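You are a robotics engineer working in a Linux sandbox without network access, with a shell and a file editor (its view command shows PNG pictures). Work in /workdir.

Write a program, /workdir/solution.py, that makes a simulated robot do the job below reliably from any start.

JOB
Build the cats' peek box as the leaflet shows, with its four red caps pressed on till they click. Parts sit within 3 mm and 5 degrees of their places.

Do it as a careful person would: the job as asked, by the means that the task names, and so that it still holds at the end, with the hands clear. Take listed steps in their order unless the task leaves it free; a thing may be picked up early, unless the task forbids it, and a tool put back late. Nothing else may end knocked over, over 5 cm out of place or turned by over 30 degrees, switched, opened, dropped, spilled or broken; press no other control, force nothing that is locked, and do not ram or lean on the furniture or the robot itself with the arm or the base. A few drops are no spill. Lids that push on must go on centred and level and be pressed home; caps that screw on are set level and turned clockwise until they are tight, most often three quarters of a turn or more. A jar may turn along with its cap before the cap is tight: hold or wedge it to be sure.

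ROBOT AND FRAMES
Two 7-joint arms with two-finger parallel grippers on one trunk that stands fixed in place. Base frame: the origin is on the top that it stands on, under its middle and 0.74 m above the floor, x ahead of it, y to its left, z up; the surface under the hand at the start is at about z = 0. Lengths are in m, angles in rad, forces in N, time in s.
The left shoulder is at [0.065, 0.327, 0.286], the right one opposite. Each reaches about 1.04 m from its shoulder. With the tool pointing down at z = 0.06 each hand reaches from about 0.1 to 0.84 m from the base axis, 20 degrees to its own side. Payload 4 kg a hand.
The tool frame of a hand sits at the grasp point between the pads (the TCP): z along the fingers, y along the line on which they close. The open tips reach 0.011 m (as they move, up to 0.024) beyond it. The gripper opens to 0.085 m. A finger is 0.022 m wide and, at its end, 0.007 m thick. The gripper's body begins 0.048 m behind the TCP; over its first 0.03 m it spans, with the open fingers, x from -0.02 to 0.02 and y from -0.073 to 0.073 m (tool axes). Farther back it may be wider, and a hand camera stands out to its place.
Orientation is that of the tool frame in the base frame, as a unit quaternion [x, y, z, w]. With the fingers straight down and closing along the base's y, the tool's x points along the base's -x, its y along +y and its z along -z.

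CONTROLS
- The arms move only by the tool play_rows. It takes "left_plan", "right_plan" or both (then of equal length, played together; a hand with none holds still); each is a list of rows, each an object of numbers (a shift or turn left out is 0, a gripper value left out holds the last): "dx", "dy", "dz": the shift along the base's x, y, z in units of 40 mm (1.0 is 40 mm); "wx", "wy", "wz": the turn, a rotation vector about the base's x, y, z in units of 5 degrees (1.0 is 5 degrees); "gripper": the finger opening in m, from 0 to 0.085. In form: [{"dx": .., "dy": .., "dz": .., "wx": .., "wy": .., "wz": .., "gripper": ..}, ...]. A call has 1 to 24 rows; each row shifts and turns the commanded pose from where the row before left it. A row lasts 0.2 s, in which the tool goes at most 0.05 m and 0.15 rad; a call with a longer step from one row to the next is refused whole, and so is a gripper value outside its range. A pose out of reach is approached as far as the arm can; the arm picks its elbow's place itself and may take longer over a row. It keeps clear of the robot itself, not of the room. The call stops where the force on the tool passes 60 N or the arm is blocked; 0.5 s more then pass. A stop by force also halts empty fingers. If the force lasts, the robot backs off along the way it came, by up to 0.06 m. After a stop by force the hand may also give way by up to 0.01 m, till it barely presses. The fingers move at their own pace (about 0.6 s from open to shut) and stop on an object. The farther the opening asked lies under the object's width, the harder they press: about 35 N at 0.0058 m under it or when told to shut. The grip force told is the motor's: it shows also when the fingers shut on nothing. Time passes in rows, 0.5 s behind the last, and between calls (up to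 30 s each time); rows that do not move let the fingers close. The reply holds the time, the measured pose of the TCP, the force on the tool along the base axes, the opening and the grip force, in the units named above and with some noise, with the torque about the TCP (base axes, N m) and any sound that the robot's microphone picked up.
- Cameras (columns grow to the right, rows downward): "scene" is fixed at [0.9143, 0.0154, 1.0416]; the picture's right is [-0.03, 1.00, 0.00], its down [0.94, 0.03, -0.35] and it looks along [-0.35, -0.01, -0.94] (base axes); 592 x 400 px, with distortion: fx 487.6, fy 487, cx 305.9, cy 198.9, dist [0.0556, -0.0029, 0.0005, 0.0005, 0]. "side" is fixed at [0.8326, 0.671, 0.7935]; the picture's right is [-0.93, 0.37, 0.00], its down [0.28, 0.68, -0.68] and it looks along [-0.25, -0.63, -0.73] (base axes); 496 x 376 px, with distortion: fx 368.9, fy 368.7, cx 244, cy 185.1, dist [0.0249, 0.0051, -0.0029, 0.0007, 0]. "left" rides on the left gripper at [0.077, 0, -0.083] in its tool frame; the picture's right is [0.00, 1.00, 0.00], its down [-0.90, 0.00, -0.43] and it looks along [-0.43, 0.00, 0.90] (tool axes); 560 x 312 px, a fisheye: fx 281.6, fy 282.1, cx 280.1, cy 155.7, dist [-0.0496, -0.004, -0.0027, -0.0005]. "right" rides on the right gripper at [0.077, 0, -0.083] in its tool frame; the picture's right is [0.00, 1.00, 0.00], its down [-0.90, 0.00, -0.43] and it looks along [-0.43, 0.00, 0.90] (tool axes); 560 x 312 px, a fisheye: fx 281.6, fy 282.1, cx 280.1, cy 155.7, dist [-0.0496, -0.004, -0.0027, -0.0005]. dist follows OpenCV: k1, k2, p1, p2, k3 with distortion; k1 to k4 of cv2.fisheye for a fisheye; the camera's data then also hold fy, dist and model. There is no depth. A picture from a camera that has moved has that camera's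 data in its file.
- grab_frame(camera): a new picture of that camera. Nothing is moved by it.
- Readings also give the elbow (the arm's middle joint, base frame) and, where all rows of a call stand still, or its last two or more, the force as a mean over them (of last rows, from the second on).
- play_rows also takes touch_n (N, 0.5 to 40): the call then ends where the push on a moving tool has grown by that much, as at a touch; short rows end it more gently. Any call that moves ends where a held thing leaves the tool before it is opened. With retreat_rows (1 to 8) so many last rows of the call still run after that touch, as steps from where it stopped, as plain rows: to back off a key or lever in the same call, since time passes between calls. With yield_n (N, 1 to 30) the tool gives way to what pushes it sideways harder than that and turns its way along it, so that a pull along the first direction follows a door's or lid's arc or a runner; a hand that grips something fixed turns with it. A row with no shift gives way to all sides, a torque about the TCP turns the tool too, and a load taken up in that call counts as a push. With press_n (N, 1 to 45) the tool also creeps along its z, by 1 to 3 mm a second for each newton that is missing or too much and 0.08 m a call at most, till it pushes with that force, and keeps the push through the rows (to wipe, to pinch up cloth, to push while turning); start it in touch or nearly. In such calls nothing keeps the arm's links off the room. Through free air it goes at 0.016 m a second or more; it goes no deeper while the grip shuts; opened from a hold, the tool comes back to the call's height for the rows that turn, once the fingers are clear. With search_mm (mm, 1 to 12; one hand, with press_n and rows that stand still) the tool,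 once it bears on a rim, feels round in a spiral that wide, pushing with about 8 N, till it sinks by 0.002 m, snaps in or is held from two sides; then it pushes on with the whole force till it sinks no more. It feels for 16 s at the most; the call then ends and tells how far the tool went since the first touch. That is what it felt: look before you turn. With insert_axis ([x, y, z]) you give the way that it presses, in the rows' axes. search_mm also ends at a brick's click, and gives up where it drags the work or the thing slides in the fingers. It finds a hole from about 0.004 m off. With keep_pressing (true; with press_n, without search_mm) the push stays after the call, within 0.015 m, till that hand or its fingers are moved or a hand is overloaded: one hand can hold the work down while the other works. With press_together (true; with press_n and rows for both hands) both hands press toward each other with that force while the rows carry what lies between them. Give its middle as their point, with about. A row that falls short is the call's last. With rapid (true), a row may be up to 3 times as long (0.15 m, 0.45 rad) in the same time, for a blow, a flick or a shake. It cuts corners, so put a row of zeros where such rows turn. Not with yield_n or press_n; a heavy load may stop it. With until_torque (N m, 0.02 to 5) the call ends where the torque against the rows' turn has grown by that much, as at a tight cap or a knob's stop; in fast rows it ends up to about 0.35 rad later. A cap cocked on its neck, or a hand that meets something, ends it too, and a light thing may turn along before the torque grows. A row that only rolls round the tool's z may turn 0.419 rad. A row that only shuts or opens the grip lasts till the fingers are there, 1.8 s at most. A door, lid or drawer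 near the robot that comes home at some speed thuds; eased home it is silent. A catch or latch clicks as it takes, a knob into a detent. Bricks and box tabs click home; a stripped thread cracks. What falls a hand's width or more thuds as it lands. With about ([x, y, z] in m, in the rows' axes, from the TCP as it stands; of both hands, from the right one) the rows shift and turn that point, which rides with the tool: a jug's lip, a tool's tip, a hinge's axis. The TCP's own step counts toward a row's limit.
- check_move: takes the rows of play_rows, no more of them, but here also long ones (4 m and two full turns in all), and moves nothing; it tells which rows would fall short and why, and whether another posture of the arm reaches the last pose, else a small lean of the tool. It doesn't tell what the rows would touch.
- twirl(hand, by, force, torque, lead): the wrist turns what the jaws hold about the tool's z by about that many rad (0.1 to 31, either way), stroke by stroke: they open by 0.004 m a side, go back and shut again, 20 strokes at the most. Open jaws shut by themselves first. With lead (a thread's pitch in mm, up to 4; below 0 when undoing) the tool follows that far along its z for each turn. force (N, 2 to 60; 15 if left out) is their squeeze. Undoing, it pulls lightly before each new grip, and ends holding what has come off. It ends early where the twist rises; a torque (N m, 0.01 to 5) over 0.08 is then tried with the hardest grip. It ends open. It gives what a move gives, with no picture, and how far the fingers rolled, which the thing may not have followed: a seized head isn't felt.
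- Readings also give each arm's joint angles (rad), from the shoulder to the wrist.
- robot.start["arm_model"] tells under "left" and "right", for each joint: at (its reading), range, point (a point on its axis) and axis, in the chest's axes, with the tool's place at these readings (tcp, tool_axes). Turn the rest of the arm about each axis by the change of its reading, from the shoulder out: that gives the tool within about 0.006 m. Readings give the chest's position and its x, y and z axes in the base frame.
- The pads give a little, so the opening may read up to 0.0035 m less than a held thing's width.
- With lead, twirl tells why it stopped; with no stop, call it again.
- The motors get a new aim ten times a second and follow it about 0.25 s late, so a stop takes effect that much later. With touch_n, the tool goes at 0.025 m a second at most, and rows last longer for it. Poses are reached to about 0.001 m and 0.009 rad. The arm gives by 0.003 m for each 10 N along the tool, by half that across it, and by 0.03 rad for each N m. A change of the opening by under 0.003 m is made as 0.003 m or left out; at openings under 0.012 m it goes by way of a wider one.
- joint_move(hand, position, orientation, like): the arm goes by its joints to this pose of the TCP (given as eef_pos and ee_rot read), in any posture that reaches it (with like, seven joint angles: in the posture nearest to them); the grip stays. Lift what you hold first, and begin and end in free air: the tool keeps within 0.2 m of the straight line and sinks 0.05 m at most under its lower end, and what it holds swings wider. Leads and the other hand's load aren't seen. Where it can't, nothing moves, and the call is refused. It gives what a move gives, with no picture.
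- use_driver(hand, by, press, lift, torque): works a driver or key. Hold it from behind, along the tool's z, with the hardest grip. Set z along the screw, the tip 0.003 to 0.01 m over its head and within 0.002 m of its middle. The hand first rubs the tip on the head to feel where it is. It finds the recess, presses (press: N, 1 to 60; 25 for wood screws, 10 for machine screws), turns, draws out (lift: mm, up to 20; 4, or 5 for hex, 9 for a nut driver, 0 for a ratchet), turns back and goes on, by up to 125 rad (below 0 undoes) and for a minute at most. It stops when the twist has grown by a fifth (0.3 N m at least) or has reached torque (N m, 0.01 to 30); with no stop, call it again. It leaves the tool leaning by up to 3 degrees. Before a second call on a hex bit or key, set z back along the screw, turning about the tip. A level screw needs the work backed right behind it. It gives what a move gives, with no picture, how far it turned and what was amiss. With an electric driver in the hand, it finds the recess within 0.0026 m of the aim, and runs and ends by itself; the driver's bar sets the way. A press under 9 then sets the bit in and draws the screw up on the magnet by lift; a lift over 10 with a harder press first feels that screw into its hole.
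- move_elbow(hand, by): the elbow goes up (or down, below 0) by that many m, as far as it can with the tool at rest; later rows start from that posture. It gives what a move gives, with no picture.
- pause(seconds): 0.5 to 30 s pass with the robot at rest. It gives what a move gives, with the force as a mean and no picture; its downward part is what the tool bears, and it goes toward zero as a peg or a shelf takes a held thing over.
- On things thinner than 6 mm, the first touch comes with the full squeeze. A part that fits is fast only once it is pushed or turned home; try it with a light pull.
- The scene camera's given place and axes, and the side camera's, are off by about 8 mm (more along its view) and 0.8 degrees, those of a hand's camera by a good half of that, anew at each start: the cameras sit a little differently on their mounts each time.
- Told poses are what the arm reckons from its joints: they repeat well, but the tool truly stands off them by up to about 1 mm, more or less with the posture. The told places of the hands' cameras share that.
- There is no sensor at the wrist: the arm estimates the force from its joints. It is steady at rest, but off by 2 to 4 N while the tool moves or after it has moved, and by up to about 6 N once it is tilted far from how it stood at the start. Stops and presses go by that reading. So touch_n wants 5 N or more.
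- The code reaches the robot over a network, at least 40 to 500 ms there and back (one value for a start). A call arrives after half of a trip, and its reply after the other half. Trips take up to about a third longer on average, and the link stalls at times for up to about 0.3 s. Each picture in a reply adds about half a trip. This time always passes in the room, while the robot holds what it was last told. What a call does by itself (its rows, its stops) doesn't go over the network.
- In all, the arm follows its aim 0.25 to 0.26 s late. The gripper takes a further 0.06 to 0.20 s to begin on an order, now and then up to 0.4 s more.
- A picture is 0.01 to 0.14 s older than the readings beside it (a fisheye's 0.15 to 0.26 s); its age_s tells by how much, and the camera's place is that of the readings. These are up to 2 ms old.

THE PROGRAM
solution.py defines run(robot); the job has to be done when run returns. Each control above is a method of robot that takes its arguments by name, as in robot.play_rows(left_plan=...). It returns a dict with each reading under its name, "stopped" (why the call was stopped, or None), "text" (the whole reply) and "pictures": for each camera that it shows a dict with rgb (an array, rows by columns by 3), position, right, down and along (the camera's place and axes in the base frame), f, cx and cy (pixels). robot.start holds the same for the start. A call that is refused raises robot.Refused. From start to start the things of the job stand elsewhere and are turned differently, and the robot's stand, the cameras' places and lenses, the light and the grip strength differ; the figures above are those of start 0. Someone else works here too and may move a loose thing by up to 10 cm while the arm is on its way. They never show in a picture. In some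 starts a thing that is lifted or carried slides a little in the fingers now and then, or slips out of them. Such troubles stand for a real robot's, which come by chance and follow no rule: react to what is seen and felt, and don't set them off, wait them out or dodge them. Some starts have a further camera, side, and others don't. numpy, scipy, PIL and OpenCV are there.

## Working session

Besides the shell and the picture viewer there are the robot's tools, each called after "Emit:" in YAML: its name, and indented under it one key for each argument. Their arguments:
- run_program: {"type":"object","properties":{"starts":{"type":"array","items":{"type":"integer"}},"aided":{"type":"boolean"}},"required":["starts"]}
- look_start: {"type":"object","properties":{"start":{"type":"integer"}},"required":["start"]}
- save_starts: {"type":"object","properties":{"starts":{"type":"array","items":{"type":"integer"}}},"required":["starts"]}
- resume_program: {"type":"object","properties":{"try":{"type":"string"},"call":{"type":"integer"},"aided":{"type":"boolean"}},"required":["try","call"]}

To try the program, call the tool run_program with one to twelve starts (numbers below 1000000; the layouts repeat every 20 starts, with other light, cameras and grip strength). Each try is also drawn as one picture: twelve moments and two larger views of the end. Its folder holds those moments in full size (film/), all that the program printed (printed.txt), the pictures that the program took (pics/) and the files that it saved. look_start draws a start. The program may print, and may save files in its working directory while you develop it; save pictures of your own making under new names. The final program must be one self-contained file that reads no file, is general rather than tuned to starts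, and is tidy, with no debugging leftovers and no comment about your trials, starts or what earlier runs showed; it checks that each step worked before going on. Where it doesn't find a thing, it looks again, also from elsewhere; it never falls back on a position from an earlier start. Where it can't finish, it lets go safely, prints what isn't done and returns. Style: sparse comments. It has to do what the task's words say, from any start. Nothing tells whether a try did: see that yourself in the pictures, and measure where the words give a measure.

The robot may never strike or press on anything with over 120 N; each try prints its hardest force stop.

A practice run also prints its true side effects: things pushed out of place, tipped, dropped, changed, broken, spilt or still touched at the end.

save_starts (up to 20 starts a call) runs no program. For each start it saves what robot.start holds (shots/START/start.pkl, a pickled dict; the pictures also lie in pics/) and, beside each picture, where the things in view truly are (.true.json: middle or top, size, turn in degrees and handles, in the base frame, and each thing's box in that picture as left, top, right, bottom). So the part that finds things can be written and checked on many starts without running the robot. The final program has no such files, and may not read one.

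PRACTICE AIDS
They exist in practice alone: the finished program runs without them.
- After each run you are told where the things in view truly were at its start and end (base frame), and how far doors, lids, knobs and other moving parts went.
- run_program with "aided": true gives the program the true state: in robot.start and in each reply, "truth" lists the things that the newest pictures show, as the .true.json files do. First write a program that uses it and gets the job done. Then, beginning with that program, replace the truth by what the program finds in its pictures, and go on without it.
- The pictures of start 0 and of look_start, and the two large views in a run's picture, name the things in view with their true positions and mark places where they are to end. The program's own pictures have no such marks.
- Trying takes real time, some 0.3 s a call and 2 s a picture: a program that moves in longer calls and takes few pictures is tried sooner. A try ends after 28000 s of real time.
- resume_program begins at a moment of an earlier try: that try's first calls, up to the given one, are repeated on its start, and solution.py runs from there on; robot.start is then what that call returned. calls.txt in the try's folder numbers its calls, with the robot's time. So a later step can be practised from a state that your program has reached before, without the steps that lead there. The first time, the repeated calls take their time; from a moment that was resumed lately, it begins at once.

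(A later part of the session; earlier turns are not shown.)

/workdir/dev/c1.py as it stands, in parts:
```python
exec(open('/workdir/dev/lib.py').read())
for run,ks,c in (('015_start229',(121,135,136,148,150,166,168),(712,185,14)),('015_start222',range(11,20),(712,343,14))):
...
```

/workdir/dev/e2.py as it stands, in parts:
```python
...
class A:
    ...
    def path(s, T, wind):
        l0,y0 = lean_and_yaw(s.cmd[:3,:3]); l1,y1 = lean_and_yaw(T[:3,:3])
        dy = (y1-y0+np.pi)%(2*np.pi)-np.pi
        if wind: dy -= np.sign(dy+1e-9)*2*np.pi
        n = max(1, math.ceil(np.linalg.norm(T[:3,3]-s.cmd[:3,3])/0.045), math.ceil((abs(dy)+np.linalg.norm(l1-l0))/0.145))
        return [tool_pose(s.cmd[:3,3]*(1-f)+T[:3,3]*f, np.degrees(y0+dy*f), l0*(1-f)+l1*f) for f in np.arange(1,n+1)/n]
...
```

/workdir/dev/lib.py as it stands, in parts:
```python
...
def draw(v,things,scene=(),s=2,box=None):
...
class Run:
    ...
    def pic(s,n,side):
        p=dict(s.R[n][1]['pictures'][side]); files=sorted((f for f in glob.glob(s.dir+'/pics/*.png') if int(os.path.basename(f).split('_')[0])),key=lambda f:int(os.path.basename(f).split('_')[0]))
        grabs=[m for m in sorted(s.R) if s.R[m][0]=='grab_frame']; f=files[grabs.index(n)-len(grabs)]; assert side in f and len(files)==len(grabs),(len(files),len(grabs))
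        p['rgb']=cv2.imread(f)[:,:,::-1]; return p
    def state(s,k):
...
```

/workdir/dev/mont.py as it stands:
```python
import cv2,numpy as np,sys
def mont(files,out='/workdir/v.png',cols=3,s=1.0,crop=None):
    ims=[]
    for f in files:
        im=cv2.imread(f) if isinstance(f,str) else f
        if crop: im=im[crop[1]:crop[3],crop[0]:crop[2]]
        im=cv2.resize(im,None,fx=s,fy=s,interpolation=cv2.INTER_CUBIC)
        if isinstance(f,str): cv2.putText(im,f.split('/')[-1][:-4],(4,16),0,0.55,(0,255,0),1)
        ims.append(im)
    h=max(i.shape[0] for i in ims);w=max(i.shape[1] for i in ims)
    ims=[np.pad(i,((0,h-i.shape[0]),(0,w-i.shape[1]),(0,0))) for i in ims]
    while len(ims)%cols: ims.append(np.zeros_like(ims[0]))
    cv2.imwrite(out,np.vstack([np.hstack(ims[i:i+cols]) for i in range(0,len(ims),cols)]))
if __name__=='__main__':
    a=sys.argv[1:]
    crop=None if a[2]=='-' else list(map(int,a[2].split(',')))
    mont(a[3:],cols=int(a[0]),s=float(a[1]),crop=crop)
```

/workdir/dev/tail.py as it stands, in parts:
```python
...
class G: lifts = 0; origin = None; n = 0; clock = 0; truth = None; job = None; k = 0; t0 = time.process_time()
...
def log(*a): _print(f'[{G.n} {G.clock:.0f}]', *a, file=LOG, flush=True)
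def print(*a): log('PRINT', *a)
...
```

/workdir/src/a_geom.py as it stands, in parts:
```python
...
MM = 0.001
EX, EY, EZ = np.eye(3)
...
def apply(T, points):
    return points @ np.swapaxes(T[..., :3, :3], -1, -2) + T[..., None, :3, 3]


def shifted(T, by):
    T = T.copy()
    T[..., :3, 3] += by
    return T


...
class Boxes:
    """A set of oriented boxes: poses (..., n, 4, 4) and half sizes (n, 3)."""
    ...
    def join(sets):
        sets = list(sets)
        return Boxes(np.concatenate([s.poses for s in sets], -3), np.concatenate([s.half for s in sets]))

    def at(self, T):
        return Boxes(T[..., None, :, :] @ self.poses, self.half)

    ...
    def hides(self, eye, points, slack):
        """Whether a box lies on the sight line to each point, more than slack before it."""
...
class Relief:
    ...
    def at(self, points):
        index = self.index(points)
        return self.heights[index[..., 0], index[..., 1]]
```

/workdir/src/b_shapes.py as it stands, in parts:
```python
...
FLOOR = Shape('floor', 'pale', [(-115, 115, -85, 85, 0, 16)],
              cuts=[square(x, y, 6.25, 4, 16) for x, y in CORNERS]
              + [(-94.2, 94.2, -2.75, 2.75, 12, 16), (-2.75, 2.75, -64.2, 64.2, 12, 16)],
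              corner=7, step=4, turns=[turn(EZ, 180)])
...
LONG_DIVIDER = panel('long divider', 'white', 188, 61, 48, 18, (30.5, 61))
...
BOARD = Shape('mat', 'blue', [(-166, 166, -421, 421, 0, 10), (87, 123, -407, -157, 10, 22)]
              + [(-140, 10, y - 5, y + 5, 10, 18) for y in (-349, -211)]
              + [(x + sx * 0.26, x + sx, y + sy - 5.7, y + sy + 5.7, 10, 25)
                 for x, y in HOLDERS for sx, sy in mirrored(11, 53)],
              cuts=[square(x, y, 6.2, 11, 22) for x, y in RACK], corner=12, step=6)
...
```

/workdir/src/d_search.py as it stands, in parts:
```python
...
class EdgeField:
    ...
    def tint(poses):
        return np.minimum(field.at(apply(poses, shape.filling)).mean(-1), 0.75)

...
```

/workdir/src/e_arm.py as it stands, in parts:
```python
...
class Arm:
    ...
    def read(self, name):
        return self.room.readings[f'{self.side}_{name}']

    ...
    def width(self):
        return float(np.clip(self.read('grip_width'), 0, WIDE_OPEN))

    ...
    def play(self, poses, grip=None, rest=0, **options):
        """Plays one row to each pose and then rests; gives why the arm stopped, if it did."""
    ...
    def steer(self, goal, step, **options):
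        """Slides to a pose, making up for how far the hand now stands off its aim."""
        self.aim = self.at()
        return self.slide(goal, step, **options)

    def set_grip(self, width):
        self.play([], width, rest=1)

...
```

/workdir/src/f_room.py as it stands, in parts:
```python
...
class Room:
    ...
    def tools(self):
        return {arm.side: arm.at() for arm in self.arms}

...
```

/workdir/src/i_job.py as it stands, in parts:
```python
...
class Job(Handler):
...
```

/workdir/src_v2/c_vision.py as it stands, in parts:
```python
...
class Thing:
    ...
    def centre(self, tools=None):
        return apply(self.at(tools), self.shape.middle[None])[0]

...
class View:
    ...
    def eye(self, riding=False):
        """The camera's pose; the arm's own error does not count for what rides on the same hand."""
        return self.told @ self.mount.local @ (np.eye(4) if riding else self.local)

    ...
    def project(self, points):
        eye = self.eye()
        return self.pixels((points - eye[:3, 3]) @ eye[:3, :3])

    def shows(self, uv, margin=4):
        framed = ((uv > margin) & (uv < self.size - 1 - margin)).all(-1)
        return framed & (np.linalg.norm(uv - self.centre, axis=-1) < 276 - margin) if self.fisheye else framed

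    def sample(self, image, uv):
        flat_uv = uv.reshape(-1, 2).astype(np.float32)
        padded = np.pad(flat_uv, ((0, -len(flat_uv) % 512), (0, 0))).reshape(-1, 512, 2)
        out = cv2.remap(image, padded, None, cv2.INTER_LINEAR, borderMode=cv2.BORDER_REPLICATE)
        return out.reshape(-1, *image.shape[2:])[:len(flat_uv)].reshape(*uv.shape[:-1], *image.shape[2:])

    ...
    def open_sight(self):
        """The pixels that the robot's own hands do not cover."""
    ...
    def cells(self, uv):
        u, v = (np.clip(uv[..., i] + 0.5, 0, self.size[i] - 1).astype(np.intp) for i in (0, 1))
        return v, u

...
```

Emit:
resume_program:
  try: "016_start244"
  call: 105
  aided: true

```text
start 244: the program ran to its end; ended at 486 s after 240 calls; force stops 0; side effects: peek spine is still touched; picture: runs/018_start244/film.png
truly, at the start (base frame, m): corner post middle [0.543, -0.404, 0.013], turned 161.0 degrees; corner post middle [0.635, -0.239, 0.053], turned 90.0 degrees; corner post middle [0.635, -0.173, 0.053], turned 0.0 degrees; corner post middle [0.635, -0.107, 0.053], turned 180.0 degrees; long wall middle [0.455, 0.355, 0.038], turned 90.0 degrees; short wall middle [0.555, 0.355, 0.039], turned 90.0 degrees; long wall middle [0.405, 0.355, 0.038], turned 90.0 degrees; short wall middle [0.505, 0.355, 0.039], turned 90.0 degrees; long divider middle [0.655, 0.355, 0.04], turned 90.0 degrees; short divider middle [0.605, 0.355, 0.041], turned 90.0 degrees; peek box lid middle [0.465, -0.205, 0.033], turned 90.0 degrees; post cap middle [0.648, -0.01, 0.02], turned 90.0 degrees; post cap middle [0.633, 0.072, 0.02], turned -89.0 degrees; post cap middle [0.648, 0.11, 0.02], turned 90.0 degrees; post cap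 middle [0.648, 0.17, 0.02], turned 90.0 degrees; peek box floor middle [0.5, 0.08, 0.018], turned 90.0 degrees
truly, at the end (base frame, m): corner post middle [0.543, -0.404, 0.013], turned 161.0 degrees; corner post middle [0.635, -0.239, 0.053], turned 90.0 degrees; corner post middle [0.635, -0.173, 0.053], turned 0.0 degrees; corner post middle [0.635, -0.107, 0.053], turned 180.0 degrees; long wall middle [0.455, 0.355, 0.038], turned 90.0 degrees; short wall middle [0.555, 0.355, 0.039], turned 90.0 degrees; long wall middle [0.405, 0.355, 0.038], turned 90.0 degrees; short wall middle [0.505, 0.355, 0.039], turned 90.0 degrees; long divider middle [0.501, 0.081, 0.052], turned 90.0 degrees; short divider middle [0.605, 0.355, 0.041], turned 90.0 degrees; peek box lid middle [0.465, -0.205, 0.033], turned 90.0 degrees; post cap middle [0.648, -0.01, 0.02], turned 90.0 degrees; post cap middle [0.633, 0.072, 0.02], turned -89.0 degrees; post cap middle [0.648, 0.11, 0.02], turned 90.0 degrees; post cap middle [0.648, 0.17, 0.02], turned 90.0 degrees; peek box floor middle [0.5, 0.08, 0.018], turned 90.0 degrees
```

```bash
cd /workdir && cat runs/018_start244/log.txt | grep -v stopped
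```

```text
[16 255] 0 [-0.1 -0.1  0.   0. ] [-0.1, 1.5, 0.7] cage (501, 2) [ 0.  -1.1] open (494, 13) (494, 13) (494, 13) [ 0.  -1.2] up (493, 15) (493, 15) shut (500, 0) 0.0048
[30 269] 1 [-0.2  0.4  0.1  0. ] [0.2, 0.2, 0.1] open (507, 13) (507, 13) (507, 13) [-0.1  0.2] up (507, 15) (507, 15) shut (500, 0) 0.0048
[46 285] 2 [ 0.4  0.1  0.4 -0. ] [-0.4, 1.0, 2.2] cage (500, 0) [ 0.2 -0.6] open (500, 0) (500, 0) (500, 0) [ 0.2 -0.7] up (500, 0) (500, 0) shut (500, 1) 0.0048
[60 300] 3 [ 0.1  0.2 -0.9 -0. ] [-0.1, -0.3, 1.1] open (500, 0) (500, 0) (500, 0) [ 0. -1.] up (500, 0) (500, 0) shut (501, 0) 0.0048
[76 317] 4 [-0.1 -0.2 -0.1  0. ] [0.6, 0.8, 0.3] cage (500, 0) [-0.2 -0.1] open (500, 0) (500, 0) (500, 0) [-0.2 -0.2] up (500, 0) (500, 0) shut (500, 0) 0.0051
[90 331] 5 [-0.5  -0.1  -0.3   0.08] [-0.3, -1.1, 2.6] open (493, 14) (493, 14) (493, 14) [-1.  -0.8] up (493, 15) (493, 15) shut (500, 0) 0.0048
[106 348] 6 [ 0.   -0.7   1.2   0.08] [0.1, 0.9, 0.6] cage (500, 0) [0.  1.2] open (500, 0) (500, 0) (500, 0) [0.  1.2] up (500, 0) (500, 0) shut (500, 0) 0.0048
[120 362] 7 [-0.7  -0.1   0.8  -0.49] [1.3, 0.6, 1.9] open (500, 0) (500, 0) (500, 0) [-0.8  0.6] up (500, 0) (500, 0) shut (500, 0) 0.0048
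[136 378] 8 [-0.1   0.    0.6  -0.24] [-0.4, -0.1, -0.5] cage (500, 0) [0.3 0.5] open (507, 14) (507, 14) (507, 14) [0.3 0.5] up (507, 15) (507, 15) shut (500, 0) 0.0048
[150 392] 9 [ 0.1   0.1   0.1  -0.24] [-1.1, 1.4, 1.0] open (501, 0) (501, 0) (501, 0) [0. 0.] up (501, 0) (501, 0) shut (500, 0) 0.0048
[166 408] 10 [ 0.    0.4  -0.2  -0.16] [0.5, 1.5, 0.3] cage (500, 0) [ 0.9 -0.3] open (500, 0) (500, 0) (500, 0) [ 0.8 -0.4] up (500, 0) (500, 0) shut (501, 0) 0.0048
[180 423] 11 [ 0.2  -0.1   0.1   0.08] [-0.6, 1.5, 1.4] open (501, 0) (501, 0) (501, 0) [ 0.2 -1.3] up (501, 0) (501, 0) shut (501, 0) 0.0048
[196 440] 12 [ 0.1  -0.1   0.7   0.08] [-0.8, -1.5, 1.9] cage (500, 0) [0.  0.6] open (500, 0) (500, 0) (500, 0) [0.  0.6] up (500, 0) (500, 0) shut (500, 0) 0.0048
[210 454] 13 [-0.1   0.3  -0.4  -0.24] [0.4, 0.7, 0.2] open (500, 0) (501, 0) (501, 0) [-0.1 -0.5] up (501, 0) (501, 0) shut (501, 0) 0.0048
[226 471] 14 [ 0.8  -0.2   0.8   0.24] [0.6, 0.2, 3.3] cage (501, 0) [ 0.5 -0.1] open (501, 0) (501, 0) (501, 0) [ 0.5 -0.2] up (501, 0) (501, 0) shut (501, 0) 0.0048
[240 485] 15 [ 0.1  -0.3   0.4   0.24] [0.3, -1.5, 1.6] open (494, 13) (494, 13) (494, 14) [-0.1 -0.5] up (493, 15) (493, 15) shut (501, 0) 0.0048
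[240 485] END cpu 1 MB 100
```

```bash
cd /workdir && cat > dev/x2.py <<'EOF'
def experiment(J):
    arm=J.arms[0]; w=J.arms[1]; part=arm.held
    part.parent, part.local = None, part.at(J.tools()); arm.held=None
    def meas():
        J.robot.grab_frame(camera='right')
        t=[x for x in G.truth if x['name'].endswith('long divider')]
        return t and (round(t[0]['centre'][0]*1000)-500, t[0]['tilt'])
    T0=arm.at(); rng=np.random.default_rng(1)
    for i in range(30):
        d=rng.uniform(-1,1,3)*(.6,.3,.8)*MM
        arm.steer(shifted(T0,2.5*MM*EZ),0.003,rest=1)
        arm.steer(shifted(T0,d-0.5*MM*EZ),0.002,rest=2,touch_n=6)
        out=[]
        arm.play([], [0.008,0.012][i%2], rest=2); out+=['cage',arm.width(),meas(),meas(),meas()]
        arm.play([], rest=15); out+=['wait',meas(),meas()]
        arm.set_grip(0.04); out+=['open',meas()]
        arm.set_grip(0); out+=['shut',meas()]
        log(i,*out)
def _run(robot): experiment(Job(robot))
EOF
python3 dev/resume.py 016_start244 16 dev/x2.py
```

```text
resume 016_start244 call 105
```

Emit:
resume_program:
  try: "016_start244"
  call: 105
  aided: true

```text
start 244: the program ran to its end; ended at 640 s after 390 calls; force stops 0; side effects: peek spine is still touched; picture: runs/019_start244/film.png
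truly, at the start (base frame, m): corner post middle [0.543, -0.404, 0.013], turned 161.0 degrees; corner post middle [0.635, -0.239, 0.053], turned 90.0 degrees; corner post middle [0.635, -0.173, 0.053], turned 0.0 degrees; corner post middle [0.635, -0.107, 0.053], turned 180.0 degrees; long wall middle [0.455, 0.355, 0.038], turned 90.0 degrees; short wall middle [0.555, 0.355, 0.039], turned 90.0 degrees; long wall middle [0.405, 0.355, 0.038], turned 90.0 degrees; short wall middle [0.505, 0.355, 0.039], turned 90.0 degrees; long divider middle [0.655, 0.355, 0.04], turned 90.0 degrees; short divider middle [0.605, 0.355, 0.041], turned 90.0 degrees; peek box lid middle [0.465, -0.205, 0.033], turned 90.0 degrees; post cap middle [0.648, -0.01, 0.02], turned 90.0 degrees; post cap middle [0.633, 0.072, 0.02], turned -89.0 degrees; post cap middle [0.648, 0.11, 0.02], turned 90.0 degrees; post cap middle [0.648, 0.17, 0.02], turned 90.0 degrees; peek box floor middle [0.5, 0.08, 0.018], turned 90.0 degrees
truly, at the end (base frame, m): corner post middle [0.543, -0.404, 0.013], turned 161.0 degrees; corner post middle [0.635, -0.239, 0.053], turned 90.0 degrees; corner post middle [0.635, -0.173, 0.053], turned 0.0 degrees; corner post middle [0.635, -0.107, 0.053], turned 180.0 degrees; long wall middle [0.455, 0.355, 0.038], turned 90.0 degrees; short wall middle [0.555, 0.355, 0.039], turned 90.0 degrees; long wall middle [0.405, 0.355, 0.038], turned 90.0 degrees; short wall middle [0.505, 0.355, 0.039], turned 90.0 degrees; long divider middle [0.5, 0.079, 0.052], turned 90.0 degrees; short divider middle [0.605, 0.355, 0.041], turned 90.0 degrees; peek box lid middle [0.465, -0.205, 0.033], turned 90.0 degrees; post cap middle [0.648, -0.01, 0.02], turned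 90.0 degrees; post cap middle [0.633, 0.072, 0.02], turned -89.0 degrees; post cap middle [0.648, 0.11, 0.02], turned 90.0 degrees; post cap middle [0.648, 0.17, 0.02], turned 90.0 degrees; peek box floor middle [0.5, 0.08, 0.018], turned 90.0 degrees
```

```bash
cd /workdir && cat runs/019_start244/log.txt | grep -v stopped
```

```text
[13 251] 0 cage 0.008 (1, 1) (0, 1) (0, 1) wait (0, 0) (0, 0) open (0, 0) shut (0, 0)
[26 264] 1 cage 0.0122 (0, 0) (0, 0) (0, 0) wait (0, 0) (0, 0) open (0, 0) shut (0, 0)
[39 278] 2 cage 0.008 (0, 1) (0, 2) (0, 1) wait (0, 1) (1, 1) open (-7, 15) shut (0, 0)
[52 292] 3 cage 0.0122 (-2, 3) (-2, 3) (-2, 3) wait (-2, 3) (-2, 3) open (-7, 15) shut (0, 0)
[65 306] 4 cage 0.008 (0, 0) (0, 0) (0, 0) wait (0, 0) (0, 0) open (0, 0) shut (0, 0)
[78 320] 5 cage 0.0122 (0, 1) (0, 0) (0, 0) wait (0, 0) (0, 0) open (0, 0) shut (1, 0)
[91 333] 6 cage 0.008 (0, 0) (0, 0) (0, 0) wait (0, 0) (0, 0) open (0, 0) shut (0, 0)
[104 346] 7 cage 0.0122 (2, 3) (2, 3) (2, 3) wait (2, 3) (2, 3) open (2, 3) shut (1, 0)
[117 359] 8 cage 0.008 (0, 0) (0, 0) (0, 0) wait (0, 0) (0, 0) open (0, 0) shut (0, 0)
[130 372] 9 cage 0.0122 (0, 0) (0, 1) (0, 0) wait (0, 0) (0, 0) open (0, 0) shut (0, 0)
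[143 385] 10 cage 0.008 (0, 0) (0, 0) (0, 0) wait (0, 0) (0, 0) open (0, 0) shut (0, 0)
[156 399] 11 cage 0.0122 (0, 0) (0, 0) (0, 0) wait (0, 0) (0, 0) open (0, 0) shut (0, 0)
[169 412] 12 cage 0.008 (0, 0) (0, 0) (1, 1) wait (0, 0) (1, 1) open (0, 1) shut (0, 1)
[182 426] 13 cage 0.0122 (0, 1) (0, 0) (0, 1) wait (0, 0) (0, 0) open (0, 0) shut (0, 0)
[195 439] 14 cage 0.008 (0, 1) (0, 1) (1, 1) wait (0, 0) (0, 0) open (0, 0) shut (0, 0)
[208 452] 15 cage 0.0122 (0, 0) (1, 0) (1, 0) wait (1, 0) (1, 0) open (1, 0) shut (0, 0)
[221 466] 16 cage 0.008 (0, 0) (0, 0) (0, 0) wait (0, 0) (0, 0) open (0, 0) shut (0, 0)
[234 479] 17 cage 0.0122 (2, 4) (2, 4) (2, 3) wait (2, 4) (2, 3) open (7, 15) shut (0, 0)
[247 492] 18 cage 0.008 (0, 0) (0, 0) (0, 0) wait (0, 0) (0, 0) open (0, 0) shut (0, 0)
[260 505] 19 cage 0.0122 (1, 0) (1, 0) (1, 0) wait (1, 0) (1, 0) open (1, 0) shut (1, 0)
[273 519] 20 cage 0.008 (0, 1) (0, 0) (0, 1) wait (0, 0) (0, 0) open (0, 0) shut (0, 1)
[286 533] 21 cage 0.0122 (1, 0) (1, 1) (0, 0) wait (0, 0) (0, 0) open (0, 0) shut (0, 0)
[299 546] 22 cage 0.008 (0, 1) (0, 2) (0, 1) wait (1, 0) (1, 0) open (1, 0) shut (0, 0)
[312 559] 23 cage 0.0122 (0, 0) (0, 0) (0, 0) wait (0, 0) (0, 0) open (0, 0) shut (0, 0)
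[325 573] 24 cage 0.008 (0, 1) (2, 2) (1, 1) wait (0, 0) (0, 0) open (0, 0) shut (1, 1)
[338 586] 25 cage 0.0122 (2, 3) (2, 3) (2, 3) wait (2, 3) (2, 3) open (7, 15) shut (0, 0)
[351 599] 26 cage 0.008 (1, 0) (0, 0) (0, 2) wait (1, 0) (0, 0) open (1, 0) shut (0, 0)
[364 613] 27 cage 0.0122 (2, 3) (2, 3) (2, 3) wait (2, 3) (2, 3) open (7, 15) shut (0, 0)
[377 626] 28 cage 0.008 (0, 1) (0, 0) (0, 0) wait (1, 0) (1, 0) open (1, 0) shut (1, 0)
[390 639] 29 cage 0.0122 (1, 0) (1, 0) (0, 0) wait (0, 0) (0, 0) open (0, 0) shut (0, 0)
[390 639] END cpu 2 MB 101
```

```bash
cd /workdir && awk -F'[][ ]' '$2>=112 && $2<=260' runs/016_start244/log.txt | cut -c1-220 | head -40; awk -F'[][ ]' '$2>=110 && $2<=200' runs/016_start256/log.txt | cut -c1-220 | head -20
```

```text
[112 246] register 0.83 [ 0.4  0.2 -0.1 -0. ]
[112 246] sits long divider False [ 0.5 -0.7  3.1  0.2  1.1  0. ] misfit 4.0 [  0.39 331.11] lead 0 true[ 6.4  0.4 -0.4] yaw90.0 tilt15 #17
[112 246] == add long divider #18
[124 267] cand long divider [] #19
[124 267] inspect long divider False +3 0.13 0 [501  80  22] z[-0.  0.  1.] yaw-90 true[ 6.4  0.4 -0.4] yaw90.0 tilt15 #20
[124 267] PRINT Setback: lost a long divider
[124 267] == review  #21
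[138 295] register 0.72 [-0.4 -0.1 -0.1 -0. ]
[138 295] == hunt long divider #22
[148 308] check right hand would fall short: row 12, 13, 14, 15, 16, 17 (row 12: joint 6, 7 at its end (1 is at the shoulder); short by 0.004 m and 0.017 rad; another posture of the arm reaches the last pose)
[150 320]     joint_move
[155 332] cand long divider [] #23
[169 360] cand long divider [] #24
[183 392] cand long divider [] #25
[197 424] cand long divider [] #26
[212 462] cand long divider [] #27
[227 494] cand long divider [] #28
[241 523] cand long divider [] #29
[255 553] cand long divider [] #30
[255 553] == add long divider #31
[255 553] == hunt long divider #32
[110 230] register 0.86 [ 0.2  0.1 -0.   0.1]
[110 230] sits long divider False [-0.7 -0.8  4.1 -0.1  1.2 -0.1] misfit 4.5 [  0.49 345.14] lead 4 true[ 6.6 -1.  -0.5] yaw90.0 tilt15 #17
[110 230] == add long divider #18
[122 252] cand long divider [] #19
[122 252] inspect long divider False +3 0.15 6 [500 180  22] z[-0. -0.  1.] yaw90 true[ 6.6 -1.  -0.5] yaw90.0 tilt15 #20
[122 252] PRINT Setback: lost a long divider
[122 252] == review  #21
[136 278] register 0.75 [ 0.1  0.  -0.1 -0. ]
[136 278] == hunt long divider #22
[149 297] cand long divider [] #23
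[165 331] cand long divider [] #24
[178 359] cand long divider [] #25
[192 387] cand long divider [] #26
```

```bash
cd /workdir && cat > dev/s1.py <<'EOF'
exec(open('/workdir/dev/lib.py').read())
R=Run(sys.argv[1]); views,things=R.state(int(sys.argv[2])); ims=[]
for v in views[-4:]:
    ims.append(draw(v,[],things,1)); ims.append(np.repeat((v.tint(sys.argv[3])*255).astype(np.uint8)[...,None],3,2))
mont(ims,cols=2)
EOF
python3 dev/s1.py 016_start244 23 white
```

```text
(no output)
```

View /workdir/v.png

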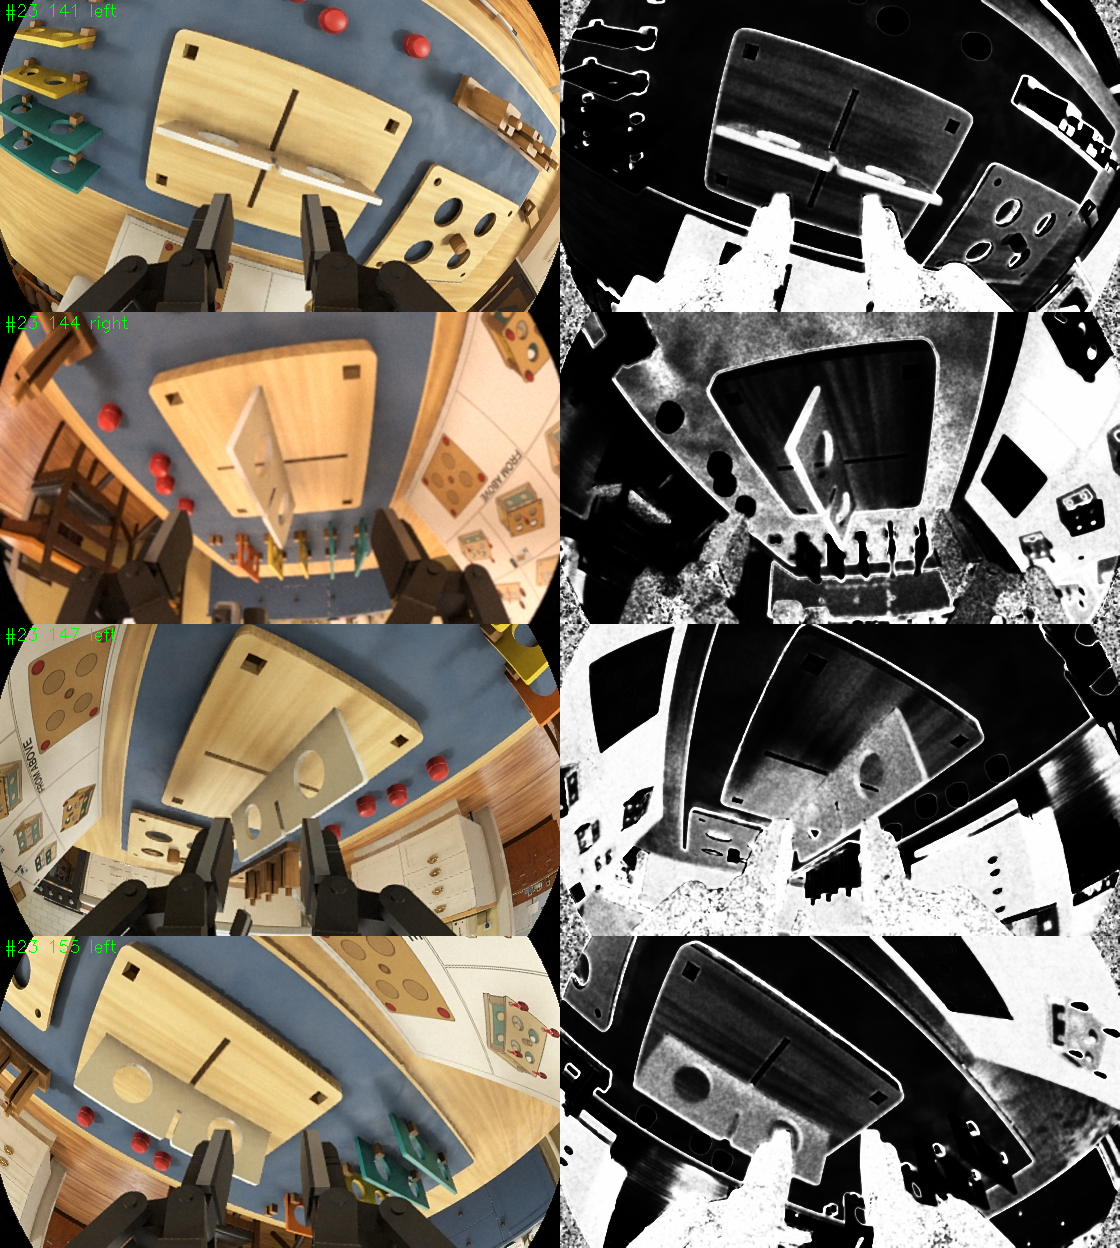

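```bash
cd /workdir && cat > dev/s2.py <<'EOF'
exec(open('/workdir/dev/lib.py').read())
def chroma(v,t,things,pts=None):
    T=t.at(v.tools); P=apply(T,t.shape.filling if pts is None else pts)
    others=Boxes.join([u.shape.core.at(u.at(v.tools)) for u in things if u is not t and u.shape is not BOARD])
    uv=v.project(P); ok=v.shows(uv)&v.open_sight()[v.cells(uv)]&~others.hides(v.eye()[:3,3],P,0.0)
    if ok.sum()<6: return None
    l=np.log(v.sample(cv2.GaussianBlur(v.rgb,(0,0),1),uv[ok])+12); return np.median(np.c_[l[:,0]-l[:,1],l[:,1]-l[:,2]],0)
fl=np.array([(x,y,.016) for x in np.linspace(-.08,.08,6) for y in np.linspace(-.06,.06,6)])
mat=np.array([(x,y,.01) for x in (-.14,.07,.15) for y in np.linspace(-.14,.14,8)])
for d in sorted(glob.glob('/workdir/runs/01[56]_*')):
    R=Run(os.path.basename(d)); out={}
    for k,D in R.D.items():
        if k>45 or D['tag'] not in('gauge','sits','inspect','adjust'): continue
        views,things=R.state(k)
        fl_=next(t for t in things if t.shape is FLOOR); ld=[t for t in things if t.shape is LONG_DIVIDER]; bd=[t for t in things if t.shape is BOARD]
        for v in views[-8:]:
            o=out.setdefault(v.side,{})
            c=chroma(v,fl_,things,fl)
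            if c is not None and D['tag']=='adjust': o.setdefault('floor',[]).append(c)
            if bd:
                c=chroma(v,bd[0],things,mat)
                if c is not None and D['tag']=='adjust': o.setdefault('mat',[]).append(c)
            if ld and np.linalg.norm(v.eye()[:3,3]-ld[0].centre(v.tools))<.33:
                c=chroma(v,ld[0],things)
                if c is not None: o.setdefault('ld_in' if abs(ld[0].centre(v.tools)[0]-fl_.centre()[0])<.03 else 'ld_out',[]).append(c)
    for side,o in sorted(out.items()): print(d[-3:],side[0],*[f'{n}{np.median(o[n],0)}±{np.std(o[n],0)}' for n in ('floor','mat','ld_out','ld_in') if n in o])
EOF
time python3 dev/s2.py
```

```text
Traceback (most recent call last):
  File "/workdir/dev/s2.py", line 18, in <module>
    c=chroma(v,fl_,things,fl)
  File "/workdir/dev/s2.py", line 4, in chroma
    others=Boxes.join([u.shape.core.at(u.at(v.tools)) for u in things if u is not t and u.shape is not BOARD])
  File "/workdir/src/a_geom.py", line 113, in join
    return Boxes(np.concatenate([s.poses for s in sets], -3), np.concatenate([s.half for s in sets]))
                 ~~~~~~~~~~~~~~^^^^^^^^^^^^^^^^^^^^^^^^^^^^^
ValueError: need at least one array to concatenate

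real	0m0.829s
user	0m0.978s
sys	0m0.052s
```

```bash
cd /workdir && sed -i "s/for u in things if u is not t and u.shape is not BOARD\])/for u in things if u is not t and u.shape is not BOARD]+[Boxes.spans((0,1,0,1,0,1))])/" dev/s2.py && time python3 dev/s2.py
```

```text
220 l floor[0.11 0.36]±[0.02 0.04] mat[-0.08 -0.07]±[0.01 0.01] ld_out[0.1  0.16]±[0.04 0.06] ld_in[0.13 0.21]±[0.04 0.06]
220 r floor[0.11 0.37]±[0.04 0.05] mat[-0.05 -0.05]±[0.03 0.  ] ld_in[0.14 0.2 ]±[0.06 0.12]
221 l floor[0.17 0.35]±[0.02 0.05] mat[-0.08 -0.11]±[0.02 0.01] ld_out[0.13 0.12]±[0.04 0.05] ld_in[0.14 0.16]±[0.04 0.06]
221 r floor[0.15 0.37]±[0.02 0.04] mat[-0.07 -0.05]±[0.01 0.02] ld_in[0.13 0.2 ]±[0.05 0.08]
222 l floor[0.17 0.41]±[0.02 0.06] mat[-0.1  -0.06]±[0.02 0.01] ld_out[0.12 0.15]±[0.06 0.06] ld_in[0.18 0.35]±[0.07 0.12]
222 r floor[0.12 0.4 ]±[0.01 0.04] mat[-0.11 -0.06]±[0.01 0.02] ld_in[0.08 0.28]±[0.02 0.02]
225 l floor[0.15 0.41]±[0.02 0.05] mat[-0.03 -0.01]±[0.02 0.02] ld_out[0.11 0.17]±[0.06 0.07] ld_in[0.14 0.24]±[0.04 0.08]
225 r floor[0.12 0.37]±[0.03 0.04] mat[-0.06 -0.03]±[0.01 0.01] ld_in[0.15 0.32]±[0.05 0.09]
229 l floor[0.18 0.43]±[0.02 0.04] mat[-0.07 -0.04]±[0.02 0.02] ld_out[0.12 0.2 ]±[0.02 0.04] ld_in[0.15 0.24]±[0.05 0.06]
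229 r floor[0.15 0.41]±[0.01 0.03] mat[-0.13 -0.1 ]±[0.01 0.01] ld_in[0.11 0.23]±[0.04 0.06]
236 l floor[0.11 0.34]±[0.01 0.05] mat[-0.11 -0.09]±[0.01 0.01] ld_out[0.06 0.11]±[0.05 0.08] ld_in[0.06 0.12]±[0.04 0.09]
236 r floor[0.09 0.28]±[0.02 0.02] mat[-0.14 -0.16]±[0.01 0.01] ld_in[0.09 0.22]±[0.02 0.07]
242 l floor[0.16 0.39]±[0.02 0.06] mat[-0.07 -0.08]±[0.01 0.02] ld_out[0.13 0.18]±[0.03 0.05] ld_in[0.14 0.2 ]±[0.05 0.06]
242 r floor[0.15 0.41]±[0.02 0.04] mat[-0.06 -0.04]±[0.02 0.02] ld_in[0.11 0.21]±[0.04 0.05]
243 l floor[0.1  0.33]±[0.02 0.07] mat[ 0.   -0.03]±[0.01 0.01] ld_out[0.14 0.16]±[0.04 0.06] ld_in[0.15 0.21]±[0.06 0.07]
243 r floor[0.15 0.34]±[0.02 0.02] mat[-0.03 -0.07]±[0.   0.01] ld_out[0.23 0.28]±[0. 0.] ld_in[0.18 0.25]±[0.04 0.05]
244 l floor[0.13 0.39]±[0.01 0.03] mat[-0.12 -0.09]±[0.01 0.01] ld_out[0.08 0.14]±[0.03 0.05] ld_in[0.05 0.12]±[0.04 0.09]
244 r floor[0.25 0.44]±[0.03 0.04] mat[0.07 0.  ]±[0.02 0.01] ld_in[0.24 0.35]±[0.01 0.01]
246 l floor[0.14 0.42]±[0.01 0.04] mat[-0.09 -0.05]±[0.01 0.01] ld_out[0.11 0.19]±[0.02 0.04] ld_in[0.11 0.23]±[0.05 0.09]
246 r floor[0.1  0.42]±[0.05 0.04] mat[-0.05 -0.01]±[0.   0.02] ld_in[0.14 0.37]±[0.02 0.05]
251 l floor[0.08 0.29]±[0.03 0.06] mat[-0.09 -0.09]±[0.03 0.03] ld_out[0.07 0.1 ]±[0.04 0.05] ld_in[0.1  0.18]±[0.04 0.07]
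251 r floor[0.04 0.28]±[0.03 0.03] mat[-0.12 -0.13]±[0.01 0.01] ld_in[0.1  0.17]±[0.03 0.07]
253 l floor[0.15 0.41]±[0.01 0.03] mat[-0.09 -0.08]±[0.01 0.01] ld_out[0.1  0.16]±[0.04 0.06] ld_in[0.12 0.21]±[0.04 0.06]
253 r floor[0.14 0.4 ]±[0.02 0.05] mat[-0.08 -0.05]±[0.01 0.02] ld_in[0.12 0.22]±[0.04 0.05]
255 l floor[0.07 0.38]±[0.03 0.06] mat[-0.06 -0.06]±[0.03 0.03] ld_out[0.09 0.13]±[0.03 0.05] ld_in[0.12 0.19]±[0.05 0.08]
255 r floor[0.09 0.3 ]±[0.02 0.03] mat[-0.1  -0.09]±[0.01 0.02] ld_out[0.19 0.25]±[0. 0.] ld_in[0.1  0.21]±[0.05 0.09]
256 l floor[0.09 0.34]±[0.03 0.05] mat[-0.06 -0.06]±[0.01 0.01] ld_out[0.17 0.28]±[0.07 0.1 ] ld_in[0.06 0.11]±[0.05 0.11]
256 r floor[0.09 0.36]±[0.01 0.03] mat[-0.09 -0.07]±[0.01 0.01] ld_in[0.1  0.29]±[0.02 0.01]
real	0m20.540s
user	0m18.998s
sys	0m1.563s
```

```bash
cd /workdir && grep -n -E "PLAN|PRINT|inspect post|take|stopped|REFUSED" runs/016_start246/log.txt | sed -n '1,75p' | cut -c1-250
```

```text
32:[86 203] PLAN long divider 0.0 [653 403  10] z[ 0. -0.  1.] yaw-90 seat [ 0.  0. 12.] left [-20   0  67] z[ 0.  0. -1.] yaw180 lean 0 0 cpu 0.5 #13
33:[91 213] take left err [-0.02  0.09  0.27 -0.13  0.45  0.41] true[ 0.9  0.4 -0. ] yaw90.0 tilt0
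47:[122 268] PLAN short divider 0.05 [604 403  10] z[ 0. -0.  1.] yaw90 seat [ 0.  0. 12.] left [-30   0  67] z[ 0.  0. -1.] yaw180 lean 0 0 cpu 0.3 #20
48:[128 283] take left err [-0.44  0.23 -0.05 -0.03  0.17 -0.12] true[1.1 0.9 0.5] yaw90.0 tilt0
65:[153 328]     play_rows stopped in row 6 (left hand): touch
72:[167 348] inspect post True +2 0.71 23 [635 -57  11] z[ 0. -0.  1.] yaw180 true[ 0.2 -0.3  0.1] yaw-180.0 tilt0 #28
74:[178 373] inspect post True +3 0.66 41 [ 582 -325    0] z[ 0. -0.  1.] yaw-103 true[-0.2 -0.4  0.2] yaw-102.0 tilt0 #30
76:[178 373] inspect post True +0 0.7 21 [ 689 -332   12] z[ 0.11 -0.99  0.  ] yaw134 true[-0.1 -0.   0.6] yaw-174.0 tilt90 #32
77:[178 373] inspect post True +0 0.75 23 [ 639 -328   13] z[ 0.14 -0.99  0.  ] yaw-172 true[0.2 0.1 0.3] yaw-172.0 tilt90 #33
78:[178 373] PLAN post 0.0 [ 582 -325    0] z[ 0. -0.  1.] yaw-103 seat [-97. -67.   5.] right [ 0  0 66] z[ 0.  0. -1.] yaw180 lean 0 0 cpu 0.5 #34
79:[183 392] take right err [-0.31 -0.33  0.68  0.1  -0.02 -0.24] true[-0.  -0.3  0. ] yaw-102.0 tilt0
94:[210 436] PLAN post 0.0 [635 -57  11] z[ 0. -0.  1.] yaw180 seat [-97.  67.   5.] right [ 0  0 66] z[ 0.  0. -1.] yaw90 lean 0 0 cpu 0.3 #41
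95:[215 446] take right err [ 0.4  -0.06  0.53  0.26  0.22  0.21] true[ 0.1 -0.2 -0.5] yaw-180.0 tilt0
105:[233 474]     play_rows stopped in row 4 (right hand): touch
111:[239 479] PLAN post 3.89 [ 639 -328   13] z[ 0.14 -0.99  0.  ] yaw-172 seat [97. 67.  5.] right [  0 -20  28] z[ 0.  1. -0.] yaw90 left [-2  0 65] z[ 0.26  0.   -0.97] yaw-0 lean 0 15 cpu 0.9 #48
112:[245 494]     play_rows stopped in row 6 (right hand): touch
113:[246 495] PRINT Setback: the fingers could not get round the post
121:[266 533] inspect post True +2 0.7 14 [ 638 -328   13] z[ 0.14 -0.99 -0.  ] yaw-172 true[ 0.6 -0.2  0.5] yaw-172.0 tilt90 #55
122:[266 533] inspect post True +0 0.74 19 [ 688 -332   13] z[ 0.12 -0.99  0.  ] yaw-178 true[ 0.5 -0.   0.5] yaw-174.0 tilt90 #56
123:[266 533] PLAN post 3.91 [ 638 -328   13] z[ 0.14 -0.99 -0.  ] yaw-172 seat [97. 67.  5.] right [  0 -20  28] z[ 0.  1. -0.] yaw-90 left [-2  0 65] z[ 0.26  0.   -0.97] yaw-0 lean 0 15 cpu 0.7 #57
124:[271 544]     play_rows stopped in row 6 (right hand): touch
125:[272 545] PRINT Setback: the fingers could not get round the post
133:[293 586] inspect post True +2 0.7 17 [ 639 -328   13] z[ 0.14 -0.99  0.  ] yaw-172 true[ 0.5 -0.  -0.3] yaw-172.0 tilt90 #64
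134:[296 592] inspect post True +1 0.71 22 [ 688 -332   13] z[ 0.11 -0.99 -0.  ] yaw-173 true[ 0.4 -0.1 -0.3] yaw-174.0 tilt90 #65
135:[296 592] PLAN post 3.91 [ 688 -332   13] z[ 0.11 -0.99 -0.  ] yaw-173 seat [ 97. -67.   5.] right [20  0 28] z[-1.  0. -0.] yaw0 left [ 0 -2 65] z[ 0.    0.26 -0.97] yaw90 lean 0 15 cpu 0.8 #66
136:[302 605]     play_rows stopped in row 6 (right hand): touch
137:[303 606] PRINT Setback: the fingers could not get round the post
146:[328 659] inspect post True +3 0.7 16 [ 638 -328   13] z[ 0.14 -0.99  0.  ] yaw-172 true[ 0.3 -1.  -0.2] yaw-172.0 tilt90 #74
147:[328 659] inspect post True +0 0.71 20 [ 688 -332   13] z[ 0.11 -0.99  0.  ] yaw175 true[ 0.3 -0.2 -0.1] yaw-174.0 tilt90 #75
148:[328 659] PLAN post 3.87 [ 688 -332   13] z[ 0.11 -0.99  0.  ] yaw175 seat [97. 67.  5.] right [20  0 28] z[-1.  0. -0.] yaw180 left [ 0  2 65] z[ 0.   -0.26 -0.97] yaw90 lean 0 15 cpu 0.4 #76
149:[334 679]     play_rows stopped in row 7 (right hand): touch
150:[335 680] PRINT Setback: the fingers could not get round the post
158:[356 721] inspect post True +2 0.75 14 [ 688 -332   12] z[ 0.11 -0.99  0.  ] yaw179 true[ 0.2 -0.3  0.5] yaw-174.0 tilt90 #83
160:[362 737] inspect post True +2 0.67 19 [ 637 -328   13] z[ 0.14 -0.99  0.  ] yaw-172 true[ 0.1 -0.7 -0.1] yaw-172.0 tilt90 #85
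161:[362 737] PLAN post 4.54 [ 637 -328   13] z[ 0.14 -0.99  0.  ] yaw-172 seat [ 97. -67.   5.] right [  0 -17  18] z[0.   0.87 0.5 ] yaw90 left [ 0  0 66] z[ 0.  0. -1.] yaw180 lean 30 0 cpu 1.5 #86
162:[367 747]     play_rows stopped in row 7 (right hand): touch
163:[368 748] PRINT Setback: the fingers could not get round the post
171:[389 790] inspect post True +2 0.71 17 [ 690 -333   13] z[ 0.11 -0.99  0.  ] yaw176 true[ 0.3 -0.   0. ] yaw-174.0 tilt90 #93
173:[393 801] inspect post True +1 0.66 21 [ 637 -328   13] z[ 0.14 -0.99  0.  ] yaw-172 true[ 0.3 -0.8  0. ] yaw-172.0 tilt90 #95
174:[393 801] PLAN post 4.57 [ 690 -333   13] z[ 0.11 -0.99  0.  ] yaw176 seat [97. 67.  5.] right [17  0 18] z[-0.87  0.    0.5 ] yaw180 left [ 0  0 66] z[ 0.  0. -1.] yaw90 lean 30 0 cpu 0.7 #96
175:[398 816] take right err [ 0.76 -0.07  0.26 -0.38 -0.11 -0.1 ] true[ 0.1 -0.2 -0.1] yaw-174.0 tilt90
180:[414 851] take left err [-0.51  1.09  1.81 -0.05 -0.21  0.05] true[0.2 1.3 0. ] yaw-87.0 tilt61
190:[437 895]     play_rows stopped in row 4 (left hand): touch
196:[443 900] PLAN post 4.67 [ 637 -328   13] z[ 0.14 -0.99  0.  ] yaw-172 seat [ 97. -67.   5.] right [  0 -17  18] z[0.   0.87 0.5 ] yaw-90 left [-2  0 65] z[ 0.26  0.   -0.97] yaw180 lean 30 15 cpu 1.0 #106
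197:[449 914] take right err [ 0.    0.12  0.16  0.02 -0.07  0.  ] true[ 0.6 -0.9 -0.6] yaw-172.0 tilt90
202:[466 952] take left err [-2.62 -0.48  0.98  0.19  0.57  0.17] true[-0.5  0.8 -0.7] yaw-8.0 tilt64
219:[501 1014] PLAN long wall 0.05 [404 403  10] z[0. 0. 1.] yaw90 seat [ 0. 67. 16.] left [-30   0  63] z[ 0.  0. -1.] yaw180 lean 0 0 cpu 0.8 #118
220:[510 1039] take left err [-0.93  0.04 -0.25 -0.18  0.32 -0.11] true[ 1.3  1.  -1. ] yaw90.0 tilt0
241:[542 1089]     play_rows stopped in row 5 (left hand): touch
247:[549 1096] PLAN long wall 0.05 [454 403  67] z[-0. -0. -1.] yaw-90 seat [  0. -67.  73.] left [-30   0  -6] z[0. 0. 1.] yaw180 lean 0 0 cpu 0.3 #129
248:[558 1117] take left err [ 0.17 -0.25  0.67 -0.11 -0.16 -0.1 ] true[ 0.5  2.2 -0.8] yaw90.0 tilt0
276:[605 1195] PLAN short wall 0.09 [554 403  10] z[0. 0. 1.] yaw90 seat [97.  0. 16.] left [-30   0  63] z[ 0.  0. -1.] yaw180 lean 0 0 cpu 0.6 #142
277:[611 1210] take left err [-0.27 -0.34 -0.38 -0.    0.08  0.13] true[1.3 1.7 0.1] yaw90.0 tilt0
298:[643 1263]     play_rows stopped in row 6 (left hand): touch
304:[650 1270] PLAN short wall 0.09 [504 403  11] z[ 0. -0.  1.] yaw90 seat [-97.   0.  16.] left [-30   0  63] z[ 0.  0. -1.] yaw180 lean 0 0 cpu 0.2 #153
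305:[655 1281] take left err [ 0.17  0.24 -0.88 -0.02  0.09 -0.18] true[ 1.3  1.8 -0.2] yaw90.0 tilt0
349:[726 1404] PLAN lid 0.0 [ 465 -155   18] z[0. 0. 1.] yaw90 seat [ 0.  0. 74.] left [ 0  0 34] z[ 0.  0. -1.] yaw-150 lean 0 0 cpu 0.1 #178
350:[733 1420] take left err [ 0.11  0.25 -0.37 -0.01  0.17 -0.19] true[2.  0.4 0.2] yaw90.0 tilt0
383:[784 1516] PLAN cap 0.85 [646 159   9] z[0. 0. 1.] yaw-143 seat [-97. -67.  80.] left [ 0  0 31] z[ 0.  0. -1.] yaw150 lean 0 0 cpu 1.2 #202
384:[789 1531] take left err [-0.01 -0.4   0.63  0.46 -0.11 -0.04] true[2.  1.4 1.6] yaw90.0 tilt0
```

```bash
cd /workdir && python3 - <<'EOF'
exec(open('/workdir/dev/lib.py').read())
R=Run('016_start246')
for a,b in ((240,247),(268,272),(299,303),(331,335),(364,368),(395,399)):
  for n in range(a,b):
    nm,r=R.R[n]
    if nm=='play_rows': print(n,r.get('clock'),r.get('right_eef_pos'),r.get('right_ee_rot'),r.get('right_grip_width'),r.get('right_contact_force'),r.get('right_ft_torque'),r.get('right_joint angles'),(r['stopped'] or '')[:60])
  print()
ims=[]
for n in (243,300): 
    for m in range(n-2,n+3):
        if R.R[m][0]=='grab_frame': ims.append(np.ascontiguousarray(R.pic(m,'right')['rgb'][:,:,::-1]))
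mont(ims,cols=2)
EOF
```

```text
241 487.1 [0.6351, -0.3385, 0.141] [0.797, -0.604, 0.0, 0.001] 0.0524 [-0.1, 0.9, 0.3] [-0.15, -0.02, -0.03] [0.337, 0.843, 0.709, 1.272, -0.543, 1.218, -0.908] 
242 489.1 [0.6436, -0.355, 0.0825] [0.757, -0.653, 0.001, 0.002] 0.0524 [-0.4, 1.6, 0.4] [-0.18, -0.08, -0.02] [0.298, 0.937, 0.693, 1.293, -0.604, 1.122, -0.974] 
244 491.5 [0.6414, -0.3555, 0.0567] [0.753, -0.658, 0.002, -0.001] 0.0524 [1.6, 1.2, 0.1] [-0.13, 0.26, -0.06] [0.293, 0.962, 0.674, 1.332, -0.628, 1.056, -0.958] 
245 493.5 [0.6428, -0.3561, 0.0399] [0.754, -0.657, 0.003, -0.002] 0.0524 [-0.2, 0.4, 1.3] [-0.05, -0.04, 0.06] [0.286, 0.986, 0.658, 1.339, -0.641, 1.023, -0.951] stopped in row 6 (right hand): the force on the tool changed
246 494.7 [0.6421, -0.3561, 0.0898] [0.754, -0.657, 0.003, -0.002] 0.0524 [-1.3, 1.1, 0.1] [-0.05, -0.28, -0.03] [0.297, 0.916, 0.686, 1.307, -0.593, 1.115, -0.983] 

268 539.5 [0.6424, -0.3555, 0.0819] [0.653, 0.757, 0.001, 0.002] 0.0524 [0.6, -0.4, 0.1] [-0.01, 0.01, -0.08] [-0.068, 0.857, -0.044, 1.286, 0.042, 0.995, 1.733] 
270 541.7 [0.6426, -0.3555, 0.0566] [0.653, 0.757, 0.001, 0.002] 0.0524 [0.7, 1.7, -0.4] [-0.18, 0.03, 0.1] [-0.068, 0.892, -0.044, 1.304, 0.045, 0.942, 1.731] 
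271 543.7 [0.6432, -0.3548, 0.0397] [0.656, 0.755, 0.004, 0.005] 0.0524 [-0.8, 0.8, 2.0] [-0.15, -0.14, 0.11] [-0.058, 0.913, -0.024, 1.325, 0.024, 0.892, 1.738] stopped in row 6 (right hand): the force on the tool changed

299 601.1 [0.6911, -0.3598, 0.0825] [0.667, 0.745, -0.002, 0.0] 0.0524 [-0.9, 0.8, 1.7] [-0.11, -0.23, 0.0] [-0.021, 0.97, 0.063, 1.033, -0.054, 1.145, 1.761] 
301 603.3 [0.6912, -0.3599, 0.0573] [0.667, 0.745, -0.003, -0.001] 0.0524 [0.5, -0.6, 0.5] [0.09, 0.13, 0.19] [-0.023, 1.002, 0.059, 1.051, -0.052, 1.094, 1.759] 
302 605.3 [0.6929, -0.3596, 0.0398] [0.667, 0.745, 0.002, -0.001] 0.0524 [0.4, 2.2, 0.6] [-0.27, 0.03, 0.02] [-0.03, 1.025, 0.051, 1.063, -0.054, 1.056, 1.763] stopped in row 6 (right hand): the force on the tool changed

331 674.6 [0.6903, -0.3597, 0.0824] [0.746, -0.666, 0.0, 0.001] 0.0524 [-0.8, -0.4, 0.1] [0.06, -0.19, 0.14] [0.239, 1.035, 0.696, 1.058, -0.62, 1.241, -1.065] 
333 676.9 [0.6899, -0.3599, 0.0577] [0.746, -0.666, 0.0, 0.001] 0.0524 [-0.6, 0.2, 1.2] [-0.17, -0.04, 0.05] [0.237, 1.065, 0.682, 1.079, -0.632, 1.194, -1.054] 
334 679.1 [0.6931, -0.3585, 0.0395] [0.746, -0.666, 0.0, 0.001] 0.0524 [-0.1, 1.3, -0.9] [-0.3, -0.04, -0.08] [0.232, 1.093, 0.67, 1.073, -0.639, 1.169, -1.056] stopped in row 7 (right hand): the force on the tool changed

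364 742.5 [0.6359, -0.322, 0.0735] [0.633, 0.73, -0.168, 0.194] 0.0524 [-1.3, 0.6, 1.0] [-0.1, -0.13, 0.18] [0.452, 0.929, 0.326, 1.353, 0.316, 0.965, 1.278] 
366 744.7 [0.6373, -0.3336, 0.0521] [0.633, 0.73, -0.169, 0.195] 0.0524 [-1.7, 0.3, 1.2] [0.04, -0.17, 0.17] [0.433, 0.962, 0.326, 1.367, 0.321, 0.915, 1.272] 
367 746.9 [0.6408, -0.3432, 0.0369] [0.632, 0.729, -0.169, 0.2] 0.0524 [-2.1, 0.3, 2.6] [-0.07, -0.21, 0.21] [0.424, 0.99, 0.332, 1.374, 0.333, 0.876, 1.26] stopped in row 7 (right hand): the force on the tool changed

395 811.2 [0.6897, -0.3265, 0.0731] [0.645, 0.719, -0.172, 0.193] 0.0456 [-1.1, 1.8, 0.8] [-0.21, -0.12, 0.05] [0.339, 1.037, 0.208, 1.073, 0.379, 1.134, 1.274] 
397 813.6 [0.6905, -0.3386, 0.0508] [0.644, 0.72, -0.173, 0.193] 0.0456 [-0.6, 0.7, 0.8] [-0.03, 0.09, 0.15] [0.323, 1.065, 0.209, 1.093, 0.384, 1.086, 1.269] 
398 815.7 [0.6931, -0.351, 0.0302] [0.647, 0.716, -0.175, 0.196] 0.0456 [-1.0, 0.1, 1.6] [0.13, -0.04, 0.19] [0.309, 1.1, 0.216, 1.094, 0.391, 1.049, 1.253] 
```

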